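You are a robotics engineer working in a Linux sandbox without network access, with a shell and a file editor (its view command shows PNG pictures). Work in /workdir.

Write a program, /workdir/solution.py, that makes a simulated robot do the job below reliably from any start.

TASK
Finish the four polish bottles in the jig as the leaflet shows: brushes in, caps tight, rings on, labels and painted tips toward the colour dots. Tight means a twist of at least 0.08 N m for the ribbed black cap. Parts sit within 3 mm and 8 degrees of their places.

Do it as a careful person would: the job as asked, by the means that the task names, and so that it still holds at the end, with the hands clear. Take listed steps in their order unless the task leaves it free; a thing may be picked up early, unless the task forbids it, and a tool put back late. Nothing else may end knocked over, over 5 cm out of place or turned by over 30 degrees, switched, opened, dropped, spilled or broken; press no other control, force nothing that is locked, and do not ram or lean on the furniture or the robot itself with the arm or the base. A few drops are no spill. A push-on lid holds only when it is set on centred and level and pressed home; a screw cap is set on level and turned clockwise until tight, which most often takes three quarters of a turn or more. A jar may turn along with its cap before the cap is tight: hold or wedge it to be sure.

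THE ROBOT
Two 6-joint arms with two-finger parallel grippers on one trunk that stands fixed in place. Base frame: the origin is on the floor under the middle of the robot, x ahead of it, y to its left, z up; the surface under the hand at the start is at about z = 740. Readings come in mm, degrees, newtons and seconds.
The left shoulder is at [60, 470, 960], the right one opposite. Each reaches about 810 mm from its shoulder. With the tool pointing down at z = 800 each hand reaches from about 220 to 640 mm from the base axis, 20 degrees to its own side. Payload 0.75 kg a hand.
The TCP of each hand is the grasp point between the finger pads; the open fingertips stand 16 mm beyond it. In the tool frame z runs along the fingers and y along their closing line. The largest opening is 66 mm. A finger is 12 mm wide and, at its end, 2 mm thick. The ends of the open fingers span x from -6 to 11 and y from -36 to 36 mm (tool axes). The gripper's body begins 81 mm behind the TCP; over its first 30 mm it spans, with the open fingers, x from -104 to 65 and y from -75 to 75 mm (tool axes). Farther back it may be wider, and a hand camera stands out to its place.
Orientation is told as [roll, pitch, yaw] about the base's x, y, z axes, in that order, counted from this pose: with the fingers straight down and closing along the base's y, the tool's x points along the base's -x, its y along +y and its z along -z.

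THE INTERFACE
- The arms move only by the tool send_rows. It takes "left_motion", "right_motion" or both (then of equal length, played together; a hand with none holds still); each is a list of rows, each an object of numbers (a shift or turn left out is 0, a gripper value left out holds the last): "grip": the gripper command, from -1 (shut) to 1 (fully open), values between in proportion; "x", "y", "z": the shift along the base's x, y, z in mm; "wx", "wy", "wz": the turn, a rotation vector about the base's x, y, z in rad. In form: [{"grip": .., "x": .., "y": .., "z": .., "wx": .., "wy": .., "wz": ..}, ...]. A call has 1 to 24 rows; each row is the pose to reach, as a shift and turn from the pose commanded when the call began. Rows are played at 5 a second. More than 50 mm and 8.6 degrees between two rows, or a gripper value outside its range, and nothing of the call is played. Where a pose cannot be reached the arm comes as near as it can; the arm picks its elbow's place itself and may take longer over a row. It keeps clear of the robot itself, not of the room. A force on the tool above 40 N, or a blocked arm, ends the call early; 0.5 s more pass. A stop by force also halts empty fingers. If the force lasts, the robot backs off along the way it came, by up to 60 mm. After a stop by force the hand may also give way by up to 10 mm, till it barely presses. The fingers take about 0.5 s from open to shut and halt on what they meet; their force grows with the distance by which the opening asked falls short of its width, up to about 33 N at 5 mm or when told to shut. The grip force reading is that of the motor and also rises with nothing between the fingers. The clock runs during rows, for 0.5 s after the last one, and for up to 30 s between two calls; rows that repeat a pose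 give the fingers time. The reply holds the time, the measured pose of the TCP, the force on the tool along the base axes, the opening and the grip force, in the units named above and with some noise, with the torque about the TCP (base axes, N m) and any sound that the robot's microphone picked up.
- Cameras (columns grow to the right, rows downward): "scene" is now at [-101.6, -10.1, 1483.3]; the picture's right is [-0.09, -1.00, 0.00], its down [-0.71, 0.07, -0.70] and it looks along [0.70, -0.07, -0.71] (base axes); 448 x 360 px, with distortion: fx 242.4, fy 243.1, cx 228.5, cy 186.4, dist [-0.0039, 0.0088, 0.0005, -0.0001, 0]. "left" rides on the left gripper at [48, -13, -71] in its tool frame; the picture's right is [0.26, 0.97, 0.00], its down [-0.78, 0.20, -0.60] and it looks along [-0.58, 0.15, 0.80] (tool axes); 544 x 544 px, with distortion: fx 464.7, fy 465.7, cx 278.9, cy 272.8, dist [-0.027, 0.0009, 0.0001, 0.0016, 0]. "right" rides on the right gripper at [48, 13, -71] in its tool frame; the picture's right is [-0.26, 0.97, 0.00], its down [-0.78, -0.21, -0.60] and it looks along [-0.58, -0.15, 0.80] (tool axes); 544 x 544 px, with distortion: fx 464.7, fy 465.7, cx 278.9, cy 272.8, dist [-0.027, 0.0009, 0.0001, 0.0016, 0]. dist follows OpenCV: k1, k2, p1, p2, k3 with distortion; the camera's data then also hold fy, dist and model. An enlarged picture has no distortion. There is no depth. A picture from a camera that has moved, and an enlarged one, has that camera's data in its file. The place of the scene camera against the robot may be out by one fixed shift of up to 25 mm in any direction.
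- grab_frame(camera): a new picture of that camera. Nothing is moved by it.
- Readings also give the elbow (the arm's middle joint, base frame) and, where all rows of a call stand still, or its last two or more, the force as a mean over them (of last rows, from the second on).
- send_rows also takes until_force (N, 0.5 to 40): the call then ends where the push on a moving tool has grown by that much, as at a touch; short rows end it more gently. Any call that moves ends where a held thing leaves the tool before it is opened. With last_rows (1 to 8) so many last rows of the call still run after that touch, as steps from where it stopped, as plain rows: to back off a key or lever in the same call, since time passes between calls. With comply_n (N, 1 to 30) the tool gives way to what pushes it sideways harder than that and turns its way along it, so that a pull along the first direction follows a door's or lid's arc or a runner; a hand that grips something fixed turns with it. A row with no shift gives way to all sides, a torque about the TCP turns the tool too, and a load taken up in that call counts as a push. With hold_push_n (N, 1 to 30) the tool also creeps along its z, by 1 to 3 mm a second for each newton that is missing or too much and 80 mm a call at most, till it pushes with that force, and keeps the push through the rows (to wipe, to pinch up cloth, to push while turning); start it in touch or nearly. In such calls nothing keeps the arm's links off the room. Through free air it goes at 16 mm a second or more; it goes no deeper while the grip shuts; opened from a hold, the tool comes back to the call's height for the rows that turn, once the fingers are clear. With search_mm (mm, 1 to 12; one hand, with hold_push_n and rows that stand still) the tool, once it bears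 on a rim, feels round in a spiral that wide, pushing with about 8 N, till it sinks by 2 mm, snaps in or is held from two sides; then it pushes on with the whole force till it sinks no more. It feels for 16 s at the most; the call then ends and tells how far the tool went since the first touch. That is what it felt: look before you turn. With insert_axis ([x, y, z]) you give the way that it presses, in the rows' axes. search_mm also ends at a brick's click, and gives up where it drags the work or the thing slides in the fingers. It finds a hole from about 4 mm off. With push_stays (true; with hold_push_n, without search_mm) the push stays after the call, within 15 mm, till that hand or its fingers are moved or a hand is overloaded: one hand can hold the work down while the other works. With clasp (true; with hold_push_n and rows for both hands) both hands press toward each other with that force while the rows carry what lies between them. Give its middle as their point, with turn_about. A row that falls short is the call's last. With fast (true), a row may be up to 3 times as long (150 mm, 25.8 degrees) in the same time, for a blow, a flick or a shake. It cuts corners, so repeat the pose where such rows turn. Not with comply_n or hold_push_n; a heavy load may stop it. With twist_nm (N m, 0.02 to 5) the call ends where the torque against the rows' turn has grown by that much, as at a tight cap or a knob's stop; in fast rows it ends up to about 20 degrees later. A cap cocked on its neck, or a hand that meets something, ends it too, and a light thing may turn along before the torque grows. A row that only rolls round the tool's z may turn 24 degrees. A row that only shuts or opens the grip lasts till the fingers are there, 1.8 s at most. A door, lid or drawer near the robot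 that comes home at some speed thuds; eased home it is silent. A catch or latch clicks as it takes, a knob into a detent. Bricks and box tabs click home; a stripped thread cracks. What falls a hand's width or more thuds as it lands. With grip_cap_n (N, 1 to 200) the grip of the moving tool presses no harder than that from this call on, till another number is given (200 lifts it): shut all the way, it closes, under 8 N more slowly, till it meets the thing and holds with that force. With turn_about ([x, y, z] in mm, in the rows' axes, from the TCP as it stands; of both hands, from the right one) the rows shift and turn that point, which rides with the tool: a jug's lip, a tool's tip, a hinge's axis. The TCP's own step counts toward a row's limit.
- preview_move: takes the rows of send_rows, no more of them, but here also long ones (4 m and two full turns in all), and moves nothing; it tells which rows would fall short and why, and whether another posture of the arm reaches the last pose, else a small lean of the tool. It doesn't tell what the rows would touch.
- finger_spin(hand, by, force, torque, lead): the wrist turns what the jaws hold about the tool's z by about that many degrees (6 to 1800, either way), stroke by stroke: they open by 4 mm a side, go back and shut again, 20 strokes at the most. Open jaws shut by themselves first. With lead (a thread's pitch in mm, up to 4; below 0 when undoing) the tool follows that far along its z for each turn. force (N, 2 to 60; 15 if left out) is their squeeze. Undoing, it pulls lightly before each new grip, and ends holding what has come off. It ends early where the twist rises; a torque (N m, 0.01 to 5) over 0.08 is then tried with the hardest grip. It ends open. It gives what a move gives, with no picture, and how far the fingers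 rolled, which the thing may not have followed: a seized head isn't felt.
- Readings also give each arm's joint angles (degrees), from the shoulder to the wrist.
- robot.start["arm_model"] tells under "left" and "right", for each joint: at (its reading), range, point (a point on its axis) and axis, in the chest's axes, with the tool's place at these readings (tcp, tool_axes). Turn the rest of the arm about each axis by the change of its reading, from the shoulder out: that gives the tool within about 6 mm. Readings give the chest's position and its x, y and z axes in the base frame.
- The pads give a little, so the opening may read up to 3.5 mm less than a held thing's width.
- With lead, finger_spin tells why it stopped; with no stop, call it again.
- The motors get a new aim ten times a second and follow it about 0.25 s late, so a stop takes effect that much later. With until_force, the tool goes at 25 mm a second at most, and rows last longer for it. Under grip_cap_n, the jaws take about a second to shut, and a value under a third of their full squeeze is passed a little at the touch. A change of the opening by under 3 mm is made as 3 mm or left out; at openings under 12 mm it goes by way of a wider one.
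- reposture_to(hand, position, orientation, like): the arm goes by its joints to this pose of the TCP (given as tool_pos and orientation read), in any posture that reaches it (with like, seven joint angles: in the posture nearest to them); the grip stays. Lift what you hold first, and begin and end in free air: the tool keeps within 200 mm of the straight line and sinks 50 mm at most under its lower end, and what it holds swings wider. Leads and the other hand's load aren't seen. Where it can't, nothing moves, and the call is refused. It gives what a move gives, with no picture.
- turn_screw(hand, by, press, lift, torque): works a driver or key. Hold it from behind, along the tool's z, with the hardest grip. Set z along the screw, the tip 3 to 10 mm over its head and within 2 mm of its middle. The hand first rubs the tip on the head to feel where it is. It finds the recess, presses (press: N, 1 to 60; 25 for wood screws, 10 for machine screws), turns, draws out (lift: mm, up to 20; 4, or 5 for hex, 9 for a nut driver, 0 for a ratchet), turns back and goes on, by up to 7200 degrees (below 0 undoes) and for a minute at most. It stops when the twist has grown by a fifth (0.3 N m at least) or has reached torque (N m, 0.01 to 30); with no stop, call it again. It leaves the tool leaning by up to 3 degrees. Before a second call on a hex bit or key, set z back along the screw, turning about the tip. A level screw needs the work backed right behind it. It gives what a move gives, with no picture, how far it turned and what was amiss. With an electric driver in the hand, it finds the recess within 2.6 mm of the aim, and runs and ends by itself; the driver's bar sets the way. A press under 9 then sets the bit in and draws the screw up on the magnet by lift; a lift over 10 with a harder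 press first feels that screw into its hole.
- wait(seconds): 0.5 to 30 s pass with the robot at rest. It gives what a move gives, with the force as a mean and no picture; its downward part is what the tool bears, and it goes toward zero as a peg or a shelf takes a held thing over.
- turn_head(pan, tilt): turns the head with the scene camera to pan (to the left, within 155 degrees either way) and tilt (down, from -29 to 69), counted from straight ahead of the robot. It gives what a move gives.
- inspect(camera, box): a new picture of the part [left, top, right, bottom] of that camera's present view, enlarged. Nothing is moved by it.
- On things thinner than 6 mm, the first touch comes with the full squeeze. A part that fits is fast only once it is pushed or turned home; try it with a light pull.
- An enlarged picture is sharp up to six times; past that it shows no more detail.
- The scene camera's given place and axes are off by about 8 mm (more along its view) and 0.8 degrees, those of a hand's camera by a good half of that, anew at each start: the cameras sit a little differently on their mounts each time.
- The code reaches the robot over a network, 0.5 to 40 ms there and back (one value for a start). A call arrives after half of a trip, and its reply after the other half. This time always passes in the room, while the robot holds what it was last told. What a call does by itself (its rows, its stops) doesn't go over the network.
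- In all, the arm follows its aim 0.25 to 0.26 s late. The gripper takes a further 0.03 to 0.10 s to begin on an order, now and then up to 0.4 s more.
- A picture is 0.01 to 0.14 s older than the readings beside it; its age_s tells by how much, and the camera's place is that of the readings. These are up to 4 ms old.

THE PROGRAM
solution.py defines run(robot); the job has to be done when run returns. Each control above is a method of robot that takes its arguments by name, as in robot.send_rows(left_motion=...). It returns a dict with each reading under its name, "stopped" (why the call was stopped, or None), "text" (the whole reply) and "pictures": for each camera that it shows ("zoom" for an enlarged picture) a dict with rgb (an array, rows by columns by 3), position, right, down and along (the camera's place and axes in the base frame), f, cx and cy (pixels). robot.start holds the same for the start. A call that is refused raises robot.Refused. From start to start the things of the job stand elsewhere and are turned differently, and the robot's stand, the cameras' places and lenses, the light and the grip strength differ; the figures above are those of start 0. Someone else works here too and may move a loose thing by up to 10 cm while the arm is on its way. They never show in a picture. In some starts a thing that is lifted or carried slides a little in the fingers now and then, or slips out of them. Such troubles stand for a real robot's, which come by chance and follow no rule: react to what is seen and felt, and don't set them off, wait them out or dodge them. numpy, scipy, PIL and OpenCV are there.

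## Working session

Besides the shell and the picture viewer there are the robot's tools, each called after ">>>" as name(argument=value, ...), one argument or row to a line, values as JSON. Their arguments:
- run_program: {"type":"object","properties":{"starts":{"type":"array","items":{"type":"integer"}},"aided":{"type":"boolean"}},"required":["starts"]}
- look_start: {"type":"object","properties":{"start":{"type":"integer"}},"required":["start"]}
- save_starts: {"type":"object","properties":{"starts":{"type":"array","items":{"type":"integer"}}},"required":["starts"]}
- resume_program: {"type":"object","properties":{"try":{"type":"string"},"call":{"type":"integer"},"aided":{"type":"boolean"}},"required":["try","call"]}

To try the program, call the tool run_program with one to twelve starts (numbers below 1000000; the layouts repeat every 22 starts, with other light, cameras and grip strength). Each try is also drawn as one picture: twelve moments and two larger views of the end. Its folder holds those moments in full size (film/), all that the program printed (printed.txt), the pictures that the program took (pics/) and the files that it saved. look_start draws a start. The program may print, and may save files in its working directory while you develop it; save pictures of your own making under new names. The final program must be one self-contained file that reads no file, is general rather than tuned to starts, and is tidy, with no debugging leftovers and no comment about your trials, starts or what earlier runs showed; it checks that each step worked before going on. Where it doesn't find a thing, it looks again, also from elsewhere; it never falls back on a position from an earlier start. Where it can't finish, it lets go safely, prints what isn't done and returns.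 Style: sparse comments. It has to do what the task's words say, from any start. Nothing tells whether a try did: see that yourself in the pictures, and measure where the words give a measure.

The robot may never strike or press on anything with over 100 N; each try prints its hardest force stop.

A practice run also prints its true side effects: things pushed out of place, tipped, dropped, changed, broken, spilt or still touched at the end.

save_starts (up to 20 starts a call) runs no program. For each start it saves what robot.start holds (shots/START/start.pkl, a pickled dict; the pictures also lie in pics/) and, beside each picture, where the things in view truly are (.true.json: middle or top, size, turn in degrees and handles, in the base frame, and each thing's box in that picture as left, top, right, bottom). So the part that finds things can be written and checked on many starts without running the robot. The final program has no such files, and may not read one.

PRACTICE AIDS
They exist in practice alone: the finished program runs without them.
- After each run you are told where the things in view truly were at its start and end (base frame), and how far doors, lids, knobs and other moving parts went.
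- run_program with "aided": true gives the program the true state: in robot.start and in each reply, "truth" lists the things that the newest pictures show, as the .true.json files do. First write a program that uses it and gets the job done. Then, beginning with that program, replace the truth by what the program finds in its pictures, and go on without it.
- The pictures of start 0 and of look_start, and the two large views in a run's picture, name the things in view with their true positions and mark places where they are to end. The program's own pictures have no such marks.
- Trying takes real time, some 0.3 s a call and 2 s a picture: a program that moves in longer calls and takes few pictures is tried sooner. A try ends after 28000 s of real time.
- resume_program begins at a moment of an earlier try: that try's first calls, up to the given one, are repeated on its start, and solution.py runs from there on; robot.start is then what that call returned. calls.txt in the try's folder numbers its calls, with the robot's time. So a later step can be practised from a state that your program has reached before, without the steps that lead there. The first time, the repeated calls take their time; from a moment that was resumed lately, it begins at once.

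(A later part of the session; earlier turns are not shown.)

```bash
cd /workdir && ./sm 046 2>&1 | head -120
```

```text
## 046_start1017 picks 22 pulls 4 rocks 8/18 twists 0.22/107 0.19/118 0.22/107 0.21/106  heights 38.0 31.7 38.0 30.9 37.8 32.0 38.9 31.9 
[1075 1666s v118] TROUBLE advance ['cap', 3] the cap does not show in its place
[1079 1674s v120] TROUBLE advance ['cap', 3] no way to grasp the cap
[1085 1686s v124] TROUBLE advance ['cap', 3] no way to grasp the cap
[1498 2361s v171] END real 1136 cpu 103
## 046_start1019 picks 18 pulls 4 rocks 2/9 twists 0.20/107 0.24/107 0.28/107  heights 38.5 31.4 38.7 30.9 38.5 31.2 
[139 250s v39] == secure [] real 136
[267 503s v61] sight_load 0.67 n78 [-1.3 -0.1 17.9 -0. 0.5 -0.4] SLID 
[977 1493s v107] TROUBLE advance ['cap', 3] the cap does not go in
[1011 1543s v112] TROUBLE advance ['cap', 3] the cap does not go in
[1070 1633s v123] TROUBLE advance ['cap', 3] the cap has moved
[1080 1652s v128] TROUBLE advance ['cap', 3] the cap has moved
[1162 1803s v164] sight_load 0.85 n116 [ 0.9 -0. -0.2 -4.4 2.6 6.4] SLID 
[1285 2019s v178] END real 980 cpu 84
## 046_start132 picks 21 pulls 2 rocks 4/11 twists 0.29/107 0.28/107 0.25/106 0.32/106  heights 36.4 31.9 38.7 31.1 39.6 31.8 36.7 31.9 
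[595 970s v89] TROUBLE advance ['cap', 1] no clear path
[952 1448s v106] TROUBLE advance ['cap', 1] no clear path
[960 1462s v110] TROUBLE advance ['cap', 1] the cap is not where it was seen
[1311 1975s v146] TROUBLE advance ['ring', 3] the ring does not sit right
[1330 2002s v149] twirl 
[1334 2010s v150] END real 983 cpu 73
## 046_start133 picks 20 pulls 3 rocks 6/8 twists 0.27/106 0.26/107 0.30/107 0.25/107  heights 37.9 31.5 38.3 30.9 37.0 32.0 38.8 32.1 
[1280 1972s v128] END real 969 cpu 72
## 046_start134 picks 21 pulls 3 rocks 4/9 twists 0.22/108 0.24/107 0.24/107 0.23/107  heights 38.6 31.6 38.4 31.1 38.1 31.8 37.7 31.2 
[783 1242s v98] TROUBLE advance ['cap', 2] the cap has moved
[1252 1916s v131] TROUBLE advance ['ring', 3] the ring is not where it was seen
[1298 1979s v143] TROUBLE advance ['ring', 3] the ring does not sit right
[1314 2001s v147] twirl 
[1318 2008s v148] END real 979 cpu 73
## 046_start135 picks 21 pulls 2 rocks 3/11 twists 0.31/107 0.31/107 0.30/107 0.22/106  heights 38.4 31.9 37.0 31.9 38.2 31.0 38.5 31.4 
[1259 1899s v127] TROUBLE advance ['ring', 3] the ring does not sit right
[1275 1922s v130] twirl 
[1279 1929s v131] END real 955 cpu 72
## 046_start137 picks 20 pulls 3 rocks 6/13 twists 0.35/107 0.34/107 0.40/107 0.32/107  heights 38.3 31.4 37.7 31.3 38.0 32.4 37.5 31.0 
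[61 122s v21] stopped: stopped in row 4 (left hand): the arm was blocked (hand on something outside); the commanded pose is now the measured one
[626 1032s v88] TROUBLE advance ['cap', 1] the cap has moved
[978 1531s v106] TROUBLE advance ['cap', 1] the cap is not where it was seen
[1189 1826s v123] sight_load 0.80 n119 [-0. -0. -0.1 -1.3 -6.3 1.6] SLID 
[1357 2106s v139] END real 1003 cpu 70
## 046_start138 picks 22 pulls 3 rocks 7/12 twists 0.29/107 0.31/107 0.30/107 0.27/107  heights 37.9 31.3 38.1 30.9 37.4 32.3 38.8 32.3 
[140 274s v38] == secure [] real 145
[1344 2102s v135] END real 1031 cpu 77
```

```bash
cd /workdir && cat src/60_job.py
```

```text
# ----------------------------------------------------------------- the job

STEPS = ("bottle", "brush", "cap", "ring")
TIGHT = 0.08
THREAD = 8.0
SHORTFALLS = {"bottle": 4.0, "brush": 4.0, "cap": 9.0, "ring": 32.0}
SNAGS = {"bottle": (0, 0), "brush": (0, 0), "cap": (3, 10), "ring": (12, 41)}
STROKES = {"bottle": POCKET_DEPTH, "brush": 39.0, "cap": 18.0, "ring": 38.0}
ENDS = {"bottle": -24.0, "brush": -26.0, "cap": -18.0, "ring": -5.0}


def lift_of(part):
    """How far a part has to rise before it is free."""
    return 52.0 if part.racked or (part.kind == "ring" and part.at[2] > JIG_TOP + 12) else 25.0


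def leans(part):
    return part.kind == "cap" and 0.2 < abs(part.T[2, 2]) < 0.95


class Job(Bench):
    def prepare(self):
        self.find_jig()
        for arm in self.arms:
            self.calibrate(arm, 3)
        self.survey()

    def bring_jig(self):
        """Draws the jig to where the arms can work upright over it."""
        pulls = 0
        while remoteness(state_of(self.jig.T)) > (20 if pulls else 30) and pulls < 7:
            slots = [slot for slot in range(4) if all(part.slot != slot for part in self.parts)]
            loose = [body for body in self.things(self.jig) if getattr(body, "slot", None) is None]
            number, slot, end = plan_pull(self.jig.T, slots, loose + [STAND])
            self.pull(self.arms[number], slot, end)
            pulls += 1
        if pulls:
            for arm in self.arms:
                self.calibrate(arm, 3)

    def pull(self, arm, slot, end):
        """Hooks the shut fingers into a pocket and draws it to a point."""
        def hook(at, z):
            out = at - arm.shoulder[:2]
            R = aim(heading(out), np.degrees(np.arcsin(np.clip((norm(out) - 570) / 200, 0, 0.6))))
            return pose(np.r_[at, z] - R @ (PAD[0], 0, 12), R)

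        self.go(arm, arm.joints(hook(apply(self.jig.T, POCKETS[slot])[:2], JIG_TOP + 55)))
        seen = self.sight_jig(arm.look())
        if not seen:
            self.find_jig(self.jig.at[:2])
            return self.calibrate(arm, 2)
        start, top = apply(seen.T, POCKETS[slot])[:2], apply(seen.T, POCKETS[slot])[2]
        arm.set_opening(0, 2)
        arm.line(hook(start, top + 22), 12)
        arm.settle(hook(start, top + 12), within=2)
        arm.line(hook(start, top - 7), 6)
        if arm.miss(hook(start, top - 7))[2] > -6:
            end = end + unit(end - start) * 11
            for at in np.linspace(start, end, int(norm(end - start) / 30) + 2)[1:]:
                step = arm.miss(hook(at, top - 7))
                step[2] = max(0.7 * step[2], min(arm.push() - 8, 0))
                if norm(step[:2]) > 55 or not arm.nudge(step, rows=4):
                    break
            arm.nudge(np.r_[unit(start - end) * 8, 0, 0, 0, 0])
        arm.slack, arm.order = np.zeros(6), arm.nominal(arm.q + sag(arm.q))
        arm.follow(arm.sweep(raised(arm, arm.q, 60)))
        arm.set_opening(66, 0)
        self.find_jig(dragged(state_of(self.jig.T)[None], POCKETS[[slot]], end[None], 95)[-1, 0, :2])

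    # ---- taking a part

    def spots(self, arm, part):
        """Free places on the table where the arm can change its grasp."""
        places = grid(range(270, 421, 25), np.arange(190, 431, 25) * arm.side, [TABLE + 4])
        places = places[np.abs(norm((places - arm.shoulder)[:, :2]) - 375) < 45]
        free = distances(places, self.obstacles(part), 95, -np.inf)
        free += 40 * (part.grasped > 2) * self.random.random(len(free))
        first = free.argmax()
        second = np.argmax(free - 30 * ramp(norm(places - places[first]), 90, 30))
        return places[[first, second], :2]

    def goals(self, kind, slot, base=None):
        """The poses in which a part counts as placed."""
        if base is None:
            base = self.jig.T @ pose(BOTTLE_SEATS[slot])
        yaws = heading(self.jig.T[:3, 0]) + around(15 if kind in ("brush", "cap") else 360)
        return np.array([flat(*base[:2, 3], base[2, 3] + SEATS[kind], yaw) for yaw in yaws])

    def placed(self, kind, slot):
        return next((part for part in self.parts if (part.kind, part.slot) == (kind, slot)), None)

    def plan(self, part, slot, direct=True):
        goals = self.goals(part.kind, slot)
        if not part.oriented:
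            goals = np.array([quarter(goals[0], k) for k in range(4)])
        for slant in (0, 10, 20):
            moves = [plan_move(arm, part, goals, self.spots(arm, part), self.obstacles(part), lift_of(part), slant,
                               direct and part.oriented)
                     for arm in self.arms if norm(part.at - arm.shoulder) < 800]
            if any(moves):
                return min(filter(None, moves), key=lambda move: move.cost)
        part.located = False
        raise Trouble(f"no way to grasp the {part.kind}")

    def faces_front(self, view, part, T):
        """Whether nothing in a picture speaks against the label being on the -y side."""
        signs = label_signs(view, T, part.colour, self.things(part))
        return signs[0] > signs[1:].max() - 0.5

    def grasp(self, part, move):
        arm = move.arm
        stand_off = part.T @ move.reach @ STAND_OFF
        wide = room(stand_off[None], hand_points(66), self.obstacles())[0] > 12
        if abs(arm.opening - (66 if wide else move.opening)) > 3:
            arm.set_opening(66 if wide else move.opening, 1)
        self.go(arm, arm.joints(stand_off))
        view = arm.look(part.at, part.shape.radius + 25)
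        level = levelled(part.shape, part.T, 2) is not None
        cov = spread(5, 5, 2.5, *[0.7 if level else 4] * 2, 5)
        fit = max((Fit([view] + part.views, part.shape, part.T, cov, self.things(part), reach) for reach in (2.5, 6)),
                  key=lambda fit: fit.score)
        if not fit.count or fit.scores[0] < (0.4 if part.kind == "brush" else 0.5):
            part.located = False
            raise Trouble(f"the {part.kind} has moved")
        part.T = fit.T
        if part.kind == "bottle" and part.oriented and not self.faces_front(view, part, fit.T):
            part.located = part.oriented = False
            raise Trouble("the label is on another side")
        tool = part.T @ move.reach
        if abs(arm.opening - move.opening) > 3:
            arm.set_opening(move.opening, 1)
        arm.line(tool @ pose(Z * -32), 12, hold=0)
        arm.settle(tool @ pose(Z * -26), onward=tool[:3, 2], within=1.2, tries=3)
        part.located, part.views = False, []
        if not arm.line(tool, 6, free=False):
            raise Trouble("the hand met something")
        for _ in range(2):
            miss = arm.miss(tool)
            if abs(miss[2]) > 1.5 or norm(miss[:2]) > 2.5:
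                arm.nudge(np.r_[np.clip(miss[:3], -5, 5) * 0.8, 0, 0, 0])
        before = arm.tool()
        arm.set_opening(0, 3)
        if abs(arm.opening - move.width + 1) > 3.5:
            raise Trouble(f"the fingers missed the {part.kind}")
        arm.load, arm.held = part, inv(move.grasp)
        part.grasped += 1
        arm.held[[0, 2], 3] += apply(inv(before), part.at)[[0, 2]] - inv(move.reach)[[0, 2], 3]

    def lift(self, arm, height):
        up = arm.tool(raised(arm, arm.q, height))
        if not arm.line(up, 8):
            raise Trouble(f"the {arm.name} arm was stopped: {arm.stopped}")

    def sight_load(self, arm, view, tool=None):
        """Measures how the part sits in the fingers, in which it may have slid or swung."""
        def fit_from(step, reach):
            fit = Fit([view], part.shape, tool @ moved(arm.held, step, PAD), cov, (), reach)
            fit.worth = fit.score * (fit.count >= 28) - 0.05 * any(step) - abs(step[4]) / 500
            return fit

        part, tool = arm.load, arm.tool() if tool is None else tool
        axes = block_diag(tool[:3, :3], tool[:3, :3])
        cov = axes @ spread(3, 0.5, 3, 1.5, 6, 1.5) @ axes.T
        steps = [np.r_[0, 0, 0, Y * swing] for swing in range(-77, 78, 7)]
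        steps += [np.r_[x, 0, z, 0, 0, 0] for x, z, _ in circle(7, 0, 6)]
        fit = max([fit_from(np.zeros(6), 2)] + [fit_from(step, 4.5) for step in steps], key=lambda fit: fit.worth)
        if fit.worth < (0.6 if part.kind == "brush" else 0.45):
            return None
        arm.held = inv(tool) @ fit.T
        return fit

    def show_load(self, arm):
        """Turns the side of the fingers to the scene camera and measures the load in its picture."""
        at = np.array([380, 150 * arm.side, 930])
        tools, sight = poses_from(at, POSTURES), unit(self.head.place(None)[:3, 3] - at) @ POSTURES
        costs = strain(arm, tools) - 6 * np.abs(sight[:, 1]) + 10 * ramp(sight[:, 2], -0.35, -0.6)
        self.go(arm, arm.joints(tools[costs.argmin()]))
        view = self.head.look(at, 70)
        hand = Fit([view], fingers(arm.opening), arm.tool(), spread(4, 4, 4, 0.7, 0.7, 0.7), (), 8)
        view.screens = [Body(hand.shape, hand.T)]
        return hand.score > 0.5 and self.sight_load(arm, view, hand.T)

    # ---- putting it down

    def lower(self, arm, T, point, beyond=2.0, press=6.0):
        """Goes down till a little beyond a pose or till it bears on something; tells how far it fell short."""
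        for count in range(24):
            miss, push = arm.miss(T, point), arm.push()
            if miss[2] > beyond or push > press or (push > 2 and arm.force[2] > 14):
                break
            step = min(np.clip(-miss[2] / 2, 2.5, 4 + 2 * count), press + 2 - push) + max(-push, 0) / 2
            if not arm.nudge(np.r_[miss[:2] * 0.5 * (push < 3), -step, miss[3:] * 0.3], point, int(step / 3) + 1):
                break
        return -arm.miss(T, point)[2]

    def let_go(self, arm):
        part = arm.load
        part.T, arm.load = arm.tool() @ arm.held, None
        arm.nudge(np.r_[0, 0, max(arm.push(), 0) + 3, 0, 0, 0])
        arm.set_opening(arm.opening + 13, 2)
        self.lift(arm, 45)

    def easiest(self, arm, targets):
        """That one of the poses to which the held part is brought most easily."""
        tools = targets @ inv(arm.held)
        costs = strain(arm, tools) + np.minimum(strain(arm, tools, HOVER), 20)
        if np.isinf(costs.min(initial=np.inf)):
            raise Trouble(f"the {arm.load.kind} cannot be put there with this grasp")
        best = np.argsort(costs)[:8]
        tight = [crowding(tool, arm.opening - 5, self.obstacles(), Z * 40)[0] for tool in tools[best]]
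        return targets[best[np.argmin(costs[best] / 2 + np.minimum(tight, 9))]]

    def set_down(self, arm, target=None):
        part = arm.load
        if target is None:
            spots, R = self.spots(arm, part), (arm.tool() @ arm.held)[:3, :3]
            targets = stages(part, spots)
            if np.isinf(strain(arm, targets @ inv(arm.held)).min()):
                targets = np.array([resting(part, spot, turn(Z * yaw) @ R) for spot in spots for yaw in around(18)])
            target = self.easiest(arm, targets)
        self.go(arm, arm.joints(shifted(target @ inv(arm.held), Z * 25)))
        self.sight_load(arm, arm.look())
        tool = target @ inv(arm.held)
        arm.line(shifted(tool, Z * 7))
        self.lower(arm, tool, arm.held[:3, 3], 3, 4)
        self.let_go(arm)
        R = frame_with_z(target[:3, 2] * (1, 1, 0) + X / 10, Z) if part.kind == "brush" else target[:3, :3]
        part.T = resting(part, part.at[:2], R)
        part.located = part.oriented and part.kind != "brush"

    def sight_stack(self, view, slot, hiding=()):
        """The pose that a picture gives to the place of a slot's bottle, or None."""
        seen = self.sight_jig(view, hiding)
        if not seen:
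            return None
        base = self.placed("bottle", slot)
        if not base:
            return seen.T @ pose(BOTTLE_SEATS[slot])
        others = self.things(base) + list(hiding)
        fit = Fit([view], base.shape, seen.T @ base.seat, spread(1, 1, 0.3, 0.3, 0.3, 2.5), others, 2.5)
        return fit.T if fit.score > 0.5 else seen.T @ base.seat

    def outlook(self, arm, gate, slot):
        """Joint angles near a pose at which the slot and enough of the jig show past the fingers and their load."""
        own = np.vstack([circle(r, z, 8, POCKETS[slot]) for r, z in ((15, 20), (6, 32), (20, 0))])
        marks = apply(self.jig.T, np.vstack([own] + [mark.points for mark in JIG.marks]))
        shifts = np.vstack([Z * 8] + [circle(r, z, 8) for r, z in ((22, 12), (44, 18), (44, 45), (70, 45))])
        tools = poses_from(gate[:3, 3] + shifts, gate[:3, :3])
        q, costs = arm.joints(tools), norm(shifts) / 200 + 0.3 * arm.load.tries * self.random.random(len(tools))
        costs += 5 * ramp(room(tools, self.riders(arm), self.obstacles()), 8, 4) + 10 * ~within_limits(q)
        for i, tool in enumerate(tools):
            screens = [Body(fingers(arm.opening), tool), Body(arm.load.shape, tool @ arm.held), STAND]
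            shown = np.all(np.abs(arm.pixel(apply(arm.tool() @ inv(tool), marks)) / arm.size - 0.5) < 0.5, 1)
            shown &= ~hidden(apply(tool, arm.mount()[:3, 3]), marks, screens)
            costs[i] += 1 - shown[:len(own)].mean() + ramp(shown[len(own):].sum(), 130, 50)
        return q[costs.argmin()]

    def rock(self, arm, T, point):
        """Keeps a light push on a part that has snagged and works it sideways till it sinks on."""
        back = unit(arm.miss(T, point)[:2])
        aside = back[::-1] * (1, -1)
        for step in (back * 6, aside * 5, aside * -10, aside * 5 - back * 11, back * 5):
            before = arm.miss(T, point)[2]
            arm.nudge(np.r_[step, arm.push() - 5, 0, 0, 0], point, 3)
            if arm.miss(T, point)[2] > before + 2:
                return True
        return False

    def take_aim(self, arm, slot, above):
        """Brings the held part near its place and measures both; tells the tool pose that seats it."""
        part, shown = arm.load, False
        for _ in range(3):
            held, target = arm.held, self.easiest(arm, self.goals(part.kind, slot))
            self.go(arm, self.outlook(arm, shifted(target @ inv(held), above), slot))
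            view = arm.look()
            if not (self.sight_load(arm, view) or shown):
                shown = True
                self.show_load(arm)
            elif norm(gap(arm.held, held)[3:]) < 8:
                load = Body(part.shape, arm.tool() @ arm.held)
                base = self.sight_stack(view, slot, [load])
                if base is None:
                    raise Trouble("the jig has moved")
                goals = self.goals(part.kind, slot, base)
                return goals[np.argmax(goals[:, :3, 0] @ load.T[:3, 0])] @ inv(arm.held)
        raise Trouble(f"the {part.kind} does not stay put in the fingers")

    def leave(self, arm, slot):
        """Lets go of a part that is in its place."""
        arm.load.slot, arm.load.seat = slot, inv(self.jig.T) @ self.goals(arm.load.kind, slot)[0]
        self.let_go(arm)
        self.put_jig(self.jig.T)

    def twirl(self, arm, slot):
        """Turns a ring on its bottle till its tip points the right way."""
        for _ in range(2):
            by = wrap(heading(self.jig.T[:3, 0]) - heading((arm.tool() @ arm.held)[:3, 0]))
            arm.nudge(np.r_[0, 0, 0, Z * by], arm.held[:3, 3], int(abs(by) / 5) + 1)
        self.leave(arm, slot)

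    def insert(self, arm, slot):
        """Lowers the held part into its place and lets it go."""
        kind = arm.load.kind
        above = Z * (STROKES[kind] + 4)
        for _ in range(3):
            tool = self.take_aim(arm, slot, above)
            point = apply(arm.held, Z * ENDS[kind])
            arm.line(shifted(tool, above + Z * 10), hold=0)
            arm.settle(shifted(tool, above), point)
            short = self.lower(arm, tool, point)
            for _ in range(3):
                if SNAGS[kind][0] < short < SNAGS[kind][1] and not arm.dropped():
                    self.rock(arm, tool, point)
                    short = self.lower(arm, tool, point)
            if short < SHORTFALLS[kind] or arm.dropped():
                return self.leave(arm, slot)
            arm.line(shifted(tool, above + Z * 10))
        raise Trouble(f"the {kind} does not go in")

    def sight_seated(self, view, part, goal):
        """The fit of a part at its place; a ring may point any way."""
        tries = [(goal, reach) for reach in (2, 5)]
        tries += [(goal @ pose(R=turn(Z * spin)), 3) for spin in around(12) if part.kind == "ring"]
        cov = spread(1, 1, 3, 3, 3, 12 if part.kind == "ring" else 3)
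        return max((Fit([view], part.shape, T, cov, self.things(part), reach) for T, reach in tries),
                   key=lambda fit: fit.evidence if part.kind == "ring" else fit.score)

    def confirm(self, part):
        """Looks whether a part sits in its place and faces the right way; if not, it counts as loose again."""
        arm, views, sightings = self.nearer(part.at), [], []
        front = -self.jig.T[None, :3, 1] if part.kind == "bottle" else None
        slant = 10 if part.kind == "ring" else 42  # from the side, a ring's tip blends in with its bottle
        for _ in range(3):
            views.append(self.watch(arm, part, views, front, slant))
            base = self.sight_stack(views[-1], part.slot)
            if base is None:
                continue
            goal = self.goals(part.kind, part.slot, base)[0]
            fit = self.sight_seated(views[-1], part, goal)
            sightings.append((fit, views[-1]))
            if fit.score < 0.55 or (part.kind != "brush" and (fit.count < 18 or fit.cov[5, 5] > 2)):
                continue
            off = gap(fit.T, goal)
            if part.kind == "ring" and abs(off[5]) > 3:
                break
            facing = part.kind != "bottle" or (abs(off[5]) < 4 and self.faces_front(views[-1], part, fit.T))
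            if facing and norm(off[:3]) < 2.3 and norm(off[3:5]) < 6:
                part.done = True
                return
        if not sightings:
            raise Trouble("the jig has moved")
        fit, view = max(sightings, key=lambda sighting: sighting[0].evidence)
        if fit.score < 0.55 or part.kind == "brush":
            self.doubt(part)
        level = levelled(part.shape, fit.T)
        part.slot, part.T, part.views = None, fit.T if level is None else level, [view]
        part.located = part.oriented = part.kind == "ring"
        raise Trouble(f"the {part.kind} does not sit right")

    def doubt(self, part):
        """Looks elsewhere for a part that does not show in its place. If it is not found, it gets another check."""
        self.parts.remove(part)
        self.lost, part.tries, known = part.at[:2], part.tries + 1, list(self.parts)
        self.survey(part.kind)
        for other in [other for other in self.parts if other not in known and not other.racked]:
            self.attempt(self.locate, other)
        (self.parts if self.missing(part.kind) and part.tries < 3 else self.doubted).append(part)
        raise Trouble(f"the {part.kind} does not show in its place")

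    # ---- screwing the caps down

    def sight_cap(self, view, cap):
        """The place of a cap's bottle in a picture and the pose of the cap, which may be cocked."""
        base = self.sight_stack(view, cap.slot)
        if base is None:
            raise Trouble("the jig has moved")
        at = base[:3, 3]
        guesses = [pose(at + Z * height) for height in (31, 38)]
        guesses += [moved(pose(at + Z * (39 + lean / 4)), np.r_[0, 0, 0, axis], at + Z * (21 + lean / 4))
                    for lean in (11, 21, 31) for axis in circle(lean, 0, 3 + lean // 2)]
        fits = [Fit([view], CAP, T, spread(1, 1, 3, 4, 4, 1), self.things(cap), 3) for T in guesses]
        fit = max(fits, key=lambda fit: fit.score - angle(fit.T[:3, 2], Z) / 250)
        if fit.score < 0.45:
            self.doubt(cap)
        return at, fit.T

    def grip_cap(self, arm, at, roll):
        """Rolls the open fingers back and shuts them on the cap."""
        arm.set_opening(36, 2)
        arm.roll(roll - arm.q[5])
        arm.nudge(np.r_[(at - apply(arm.tool(), Z * 8)) * 0.7, 0, 0, 0])
        arm.set_opening(0, 3)
        if abs(arm.opening - 19) > 3:
            raise Trouble("the fingers missed the cap")

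    def stroke(self, arm, idle):
        """Turns the cap till the wrist's range ends or the twist rises; tells the second highest rise."""
        rises = []
        while arm.q[5] < (160 if rises else 140) and len(rises) < 7:
            if not arm.roll(6 if rises else 16, sink=0 if rises else 0.15):
                raise Trouble(f"the {arm.name} arm was stopped: {arm.stopped}")
            rise = arm.twist - np.median(idle)
            if rises or rise > 1.3 * TIGHT:
                rises.append(rise)
            else:
                idle.append(arm.twist)
        return sorted(rises + [0.0, 0.0])[-2]

    def screw(self, arm, at):
        """Straightens the cap with two pinches and turns it till the fingers slide on it; tells the twist."""
        idle, twists = [], [0.0]
        for _ in range(5):
            arm.roll(6)
            idle.append(arm.twist)
        for roll in (20, -70):
            self.grip_cap(arm, at, roll)
        for _ in range(7):
            self.grip_cap(arm, at, -158)
            twists.append(self.stroke(arm, idle))
            if max(twists) > 2 * TIGHT or np.sum(np.array(twists) > TIGHT) == 3:
                break
        arm.set_opening(36, 2)
        return max(twists)

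    def tighten(self, cap):
        arm = self.nearer(cap.at)
        axes = aim(heading(cap.at - arm.shoulder), 0, 30 * cap.tries)
        arm.set_opening(66, 1)
        self.go(arm, arm.joints(pose(cap.at + Z * 58, axes)))
        base, seen = self.sight_cap(arm.look(), cap)
        at, cocked = base + Z * 41, angle(seen[:3, 2], Z) > 12
        if cocked:
            axes = turn(Z * wrap(heading(seen[:3, 2]) - heading(axes[:, 1]), 180)) @ axes
            arm.line(pose(at + Z * 50, axes))
        arm.settle(pose(at + Z * 38, axes), Z * 8, within=1.0)
        if not arm.line(pose(at + Z * 8, axes), 6, free=False):
            raise Trouble("the hand met something")
        if cocked:
            arm.set_opening(22, 3)
        twist = self.screw(arm, at)
        self.lift(arm, 50)
        base, seen = self.sight_cap(self.watch(arm, cap), cap)
        if twist < 1.5 * TIGHT or seen[2, 3] - base[2] > 34:
            raise Trouble("the cap is not tight")
        cap.done, cap.seat = True, shifted(cap.seat, -Z * THREAD)
        self.put_jig(self.jig.T)

    # ---- the whole job

    def fetch(self, kind, slot):
        """A loose part for a slot; if none is known, it is looked for."""
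        tone = shape_of(kind, slot).tone
        for look in (None, self.survey, self.search, self.reconsider):
            if look:
                look(kind)
            loose = [part for part in self.parts if (part.kind, part.colour, part.slot) == (kind, tone, None)]
            if loose:
                return min(loose, key=lambda part: (part.tries, norm(part.at - self.nearer(part.at).shoulder)))
        self.parts += [part for part in self.doubted if (part.kind, part.slot) == (kind, slot)][-1:]
        raise Trouble(f"no {kind} is in sight")

    def advance(self, kind, slot):
        """Does the next thing that brings a part to its place."""
        part = self.placed(kind, slot)
        if part:
            return self.tighten(part) if kind == "cap" else self.confirm(part)
        arm = next((arm for arm in self.arms if arm.load), None)
        if arm:
            arm.load.tries += 1
            if arm.load.oriented and arm.load.tries % 3:
                return self.insert(arm, slot)
            arm.load.oriented = False
            return self.set_down(arm)
        part = self.fetch(kind, slot)
        part.tries += 1
        if not part.located:
            self.locate(part)
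        move = self.plan(part, slot)
        seated = kind == "ring" and move.final and norm(part.at - move.target[:3, 3]) < 8
        if seated:
            move.reach, move.grasp = shifted(move.reach, Z * 2.5), shifted(move.grasp, Z * 2.5)
        self.grasp(part, move)
        part.tries = 0
        if seated:
            return self.twirl(move.arm, slot)
        self.lift(move.arm, lift_of(part))
        return self.insert(move.arm, slot) if move.final else self.set_down(move.arm, move.target)

    def secure(self, cap):
        """Moves a cap that leans on the rack to the bare table, before a jog can make it roll away."""
        self.locate(cap)
        if leans(cap):
            move = self.plan(cap, 0, direct=False)
            self.grasp(cap, move)
            self.lift(move.arm, lift_of(cap))
            self.set_down(move.arm, move.target)

    def recover(self):
        """Gets the hands free and up, and finds the jig and what has slipped out."""
        fallen = []
        for arm in self.arms:
            if arm.dropped():
                self.lost = (arm.tool() @ arm.held)[:2, 3]
                fallen.append(arm.load.kind)
                self.parts.remove(arm.load)
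                arm.load = None
            if not arm.load and 3 < arm.opening < 56 and arm.grip < -0.9:
                arm.set_opening(arm.opening + 10)
            if arm.tool()[2, 3] < TABLE + 110:
                arm.line(arm.tool(raised(arm, arm.q, 55)))
        before = self.jig.T
        self.find_jig(self.jig.at[:2])
        for kind in fallen:
            self.survey(kind)
        if norm(gap(self.jig.T, before)) > 15 and not any(arm.load for arm in self.arms):
            self.bring_jig()

    def attempt(self, action, *arguments):
        try:
            action(*arguments)
            return True
        except (Trouble, ValueError) as trouble:
            self.trouble = trouble
            return False

    def finished(self, kind, slot):
        return getattr(self.placed(kind, slot), "done", False)

    def work(self):
        for action in (self.prepare, self.bring_jig):
            if not any(self.attempt(action) for _ in range(4)):
                return
        for cap in list(filter(leans, self.parts)):
            if not self.attempt(self.secure, cap):
                self.attempt(self.recover)
                self.empty_hands()
        slots = list(range(4))
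        for kind in STEPS:
            tries, slot = dict.fromkeys(slots, 0), None
            while pending := [slot for slot in slots if not self.finished(kind, slot) and tries[slot] < 24]:
                if slot not in pending or not (self.placed(kind, slot) or any(arm.load for arm in self.arms)):
                    slot = min(pending, key=lambda slot: tries[slot] // 3)
                tries[slot] += 1
                if not self.attempt(self.advance, kind, slot):
                    tries[slot] += 1
                    any(self.attempt(self.recover) for _ in range(3))
            self.empty_hands()
            slots = [slot for slot in slots if self.finished(kind, slot)]

    def empty_hands(self):
        for arm in self.arms:
            for _ in range(3):
                if arm.load and not self.attempt(self.set_down, arm):
                    self.attempt(self.recover)


def run(robot):
    job = Job(robot)
    job.work()
    job.empty_hands()
    for arm in job.arms:
        job.attempt(job.park, arm)
    undone = [f"{kind} of the {colour} place" for kind in STEPS for slot, colour in enumerate(COLOURS)
              if not job.finished(kind, slot)]
    print(f"Not done ({job.trouble}): {', '.join(undone)}." if undone else "All four bottles are finished.")
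```

```bash
cd /workdir && ./ln 046_start1019 940 1290 | cut -c1-220 | head -220
```

```text
[943 1440s v104] grasp bla-cap (296.1,-187.3,750.8) yaw 152 tilt 90.4 opening 18.8 held [ 0.12 -0. 0.12]
[947 1450s v105] sight_load 0.86 n62 [-0.3 0.1 -0.2 0.1 -0.3 0.1] 
[955 1462s v105] lower short 10.6 miss [ -0.1 -0.6 -10.6 -0. -0. 0.4] F [-5.6, -11.2, 13.7]
[958 1466s v106] sight_load 0.85 n62 [-0. 0. 0. -0.1 -0. -0. ] 
[966 1478s v106] lower short 11.3 miss [ -0.1 -1.4 -11.3 -0.4 0.1 0.4] F [-3.4, -5.9, 11.9]
[969 1481s v107] sight_load 0.86 n62 [-0. -0. 0. 0. -0. 0.] 
[976 1492s v107] lower short 11.4 miss [ -2.6 -1.5 -11.4 -0.3 0.2 0.3] F [-3.0, -6.5, 13.6]
[977 1493s v107] TROUBLE advance ['cap', 3] the cap does not go in
[981 1499s v109] find_jig (337.6,14.5,765.0) yaw 116 tilt 0.0 remote 17 [([344.0, 13.0, 752.0], 116.0, 0)]
[983 1504s v110] sight_load 0.87 n60 [-0.3 0. -0.1 -0. -0. 0. ] 
[990 1514s v110] lower short 10.9 miss [ -0.5 -1. -10.9 -0.3 0. 0.3] F [-3.7, -7.9, 12.4]
[993 1518s v111] sight_load 0.86 n60 [-0. -0. -0. -0.1 0.1 0. ] 
[1000 1528s v111] lower short 10.8 miss [ -0.5 -1.3 -10.8 -0.3 0. 0.3] F [-3.7, -6.8, 13.6]
[1003 1532s v112] sight_load 0.84 n60 [ 0. 0. -0. -0. -0. 0.1] 
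[1010 1542s v112] lower short 11.5 miss [ -0.6 -1.9 -11.5 -0.4 -0.1 0.3] F [3.0, 1.7, 12.8]
[1011 1543s v112] TROUBLE advance ['cap', 3] the cap does not go in
[1015 1549s v114] find_jig (337.5,14.6,765.0) yaw 116 tilt 0.0 remote 17 [([344.0, 13.0, 752.0], 116.0, 0)]
[1017 1554s v115] sight_load 0.82 n60 [-0.4 0. -0.1 0.1 -0.1 -0.1] 
[1025 1565s v115] lower short 11.2 miss [ 0.2 -1.2 -11.2 -0.4 -0.1 0.2] F [-4.6, -6.5, 12.9]
[1028 1569s v116] sight_load 0.70 n60 [-0.1 -0. 0.2 -0. 0.2 0. ] 
[1036 1581s v116] lower short 10.2 miss [ -0.7 -1.1 -10.2 -0.2 -0.2 0.5] F [-4.0, -7.3, 14.6]
[1039 1584s v117] sight_load 0.71 n60 [-0. -0. 0. -0. -0.2 -0.1] 
[1048 1598s v117] lower short 10.2 miss [ -0.7 -0.8 -10.2 -0.3 0.2 0.1] F [-3.1, -7.0, 10.3]
[1049 1600s v117] TROUBLE advance ['cap', 3] the cap does not go in
[1053 1606s v119] find_jig (337.6,14.6,765.0) yaw 116 tilt 0.0 remote 17 [([344.0, 13.0, 752.0], 116.0, 0)]
[1055 1610s v120] sight_load 0.88 n60 [-0.2 0. 1. 0.1 0.3 -0.1] 
[1060 1615s v120] lower short 1.2 miss [ 2.3 0.2 -1.2 0.1 -0.6 0. ] F [-10.8, -4.9, 14.3]
[1068 1628s v122] locate bla-cap (341.7,-290.7,759.0) yaw 1 tilt 0.5 views 2 oriented True [([348.0, -291.0, 758.0], 135.0, 0)]
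[1068 1628s v122] plan bla-cap right final True cost 1.2 w 19.8 open 36 tilt 18/18 to (287.8,110.4,811.0) yaw -94 tilt 0.0
[1070 1633s v123] TROUBLE advance ['cap', 3] the cap has moved
[1074 1638s v125] find_jig (337.6,14.5,765.0) yaw 116 tilt 0.0 remote 17 [([344.0, 13.0, 752.0], 116.0, 0)]
[1078 1646s v127] locate bla-cap (342.4,-290.5,759.2) yaw 1 tilt 0.4 views 2 oriented True [([348.0, -291.0, 758.0], 135.0, 0)]
[1078 1646s v127] plan bla-cap right final True cost 1.2 w 19.8 open 36 tilt 18/18 to (287.8,110.4,811.0) yaw -94 tilt 0.0
[1080 1652s v128] TROUBLE advance ['cap', 3] the cap has moved
[1084 1657s v130] find_jig (337.6,14.5,765.0) yaw 116 tilt 0.0 remote 17 [([344.0, 13.0, 752.0], 116.0, 0)]
[1088 1664s v132] locate bla-cap (341.7,-290.2,759.1) yaw 4 tilt 0.1 views 2 oriented True [([348.0, -291.0, 758.0], 135.0, 0)]
[1088 1664s v132] plan bla-cap right final True cost 1.2 w 19.8 open 36 tilt 18/18 to (287.8,110.4,811.0) yaw -94 tilt 0.0
[1090 1668s v133] TROUBLE advance ['cap', 3] the cap has moved
[1094 1674s v135] find_jig (337.6,14.5,765.0) yaw 116 tilt 0.0 remote 17 [([344.0, 13.0, 752.0], 116.0, 0)]
[1098 1681s v137] locate bla-cap (342.3,-290.7,759.1) yaw 1 tilt 0.4 views 2 oriented True [([348.0, -291.0, 758.0], 135.0, 0)]
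[1098 1681s v137] plan bla-cap right final True cost 1.2 w 19.8 open 36 tilt 18/18 to (287.8,110.4,811.0) yaw -94 tilt 0.0
[1100 1686s v138] TROUBLE advance ['cap', 3] the cap has moved
[1104 1691s v140] find_jig (337.6,14.5,765.0) yaw 116 tilt 0.0 remote 17 [([344.0, 13.0, 752.0], 116.0, 0)]
[1109 1702s v142] locate bla-cap (341.7,-290.3,759.2) yaw 2 tilt 0.2 views 2 oriented True [([348.0, -291.0, 758.0], 135.0, 0)]
[1109 1702s v142] plan bla-cap right final True cost 1.2 w 19.8 open 36 tilt 18/18 to (287.8,110.4,811.0) yaw -109 tilt 0.0
[1111 1706s v143] TROUBLE advance ['cap', 3] the cap has moved
[1115 1712s v145] find_jig (337.6,14.5,765.0) yaw 116 tilt 0.0 remote 17 [([344.0, 13.0, 752.0], 116.0, 0)]
[1119 1720s v147] locate bla-cap (342.5,-290.4,759.0) yaw 0 tilt 0.4 views 2 oriented True [([348.0, -291.0, 758.0], 135.0, 0)]
[1119 1720s v147] plan bla-cap right final True cost 1.2 w 19.8 open 36 tilt 18/18 to (287.8,110.4,811.0) yaw -94 tilt 0.0
[1121 1725s v148] TROUBLE advance ['cap', 3] the cap has moved
[1125 1731s v150] find_jig (337.6,14.5,765.0) yaw 116 tilt 0.0 remote 17 [([344.0, 13.0, 752.0], 116.0, 0)]
[1129 1738s v152] locate bla-cap (342.2,-290.7,759.0) yaw 3 tilt 0.6 views 2 oriented True [([348.0, -291.0, 758.0], 135.0, 0)]
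[1129 1738s v152] plan bla-cap right final True cost 1.2 w 19.8 open 36 tilt 18/18 to (287.8,110.4,811.0) yaw -94 tilt 0.0
[1131 1742s v153] TROUBLE advance ['cap', 3] the cap has moved
[1135 1747s v155] find_jig (337.6,14.5,765.0) yaw 116 tilt 0.0 remote 17 [([344.0, 13.0, 752.0], 116.0, 0)]
[1139 1754s v157] locate bla-cap (341.9,-290.3,759.0) yaw 6 tilt 0.2 views 2 oriented True [([348.0, -291.0, 758.0], 135.0, 0)]
[1139 1754s v157] plan bla-cap right final True cost 1.2 w 19.8 open 36 tilt 18/18 to (287.8,110.4,811.0) yaw -94 tilt 0.0
[1141 1758s v158] TROUBLE advance ['cap', 3] the cap has moved
[1145 1764s v160] find_jig (337.6,14.5,765.0) yaw 116 tilt 0.0 remote 17 [([344.0, 13.0, 752.0], 116.0, 0)]
[1149 1773s v162] locate pin-ring (611.0,226.5,750.3) yaw 89 tilt 28.9 views 2 oriented True [([628.0, 226.0, 751.0], 89.0, 30)]
```

```bash
cd /workdir && ./ln 046_start1019 880 945 | cut -c1-240; ./vw 046_start1019 103,104,105,118,119,120,121,122 4 0.7
```

```text
[906 1378s v98] stroke 0.28 q5 53
[907 1379s v98] screw 0.28 calls 107 idle [0.09, 0.11, 0.1, 0.09, 0.07] median 0.11 last [0.14, 0.24, 0.36, 0.4, 0.29, 0.18, 0.24, 0.45, 0.07]
[911 1385s v99] sight_cap height 31.2 lean 1 truth [([326.0, 44.0, 803.0], -93.0, 0)] jig [([344.0, 13.0, 752.0], 116.0, 0)]
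[917 1397s v101] locate bla-cap (556.7,-359.1,751.4) yaw 5 tilt 90.3 views 2 oriented True [([563.0, -359.0, 750.0], 92.0, 90)]
[917 1397s v101] plan bla-cap right final False cost 8.3 w 19.8 open 36 tilt 0/0 to (295.0,-190.0,749.9) yaw -18 tilt 90.0
[924 1410s v102] grasp bla-cap (556.7,-358.5,752.4) yaw 10 tilt 90.3 opening 19.2 held [-1.26 -0. 0.13]
[928 1420s v103] sight_load 0.90 n71 [ 0.1 0.2 -0.3 0.2 -0.1 -0.2] 
[933 1424s v103] lower short 1.1 miss [-1. -1.3 -1.1 -0.1 0.2 0.1] F [-1.5, -3.4, 10.5]
[936 1428s v103] plan bla-cap right final True cost 6.8 w 19.8 open 36 tilt 45/45 to (288.2,110.4,811.0) yaw 86 tilt 0.0
[943 1440s v104] grasp bla-cap (296.1,-187.3,750.8) yaw 152 tilt 90.4 opening 18.8 held [ 0.12 -0. 0.12]
```

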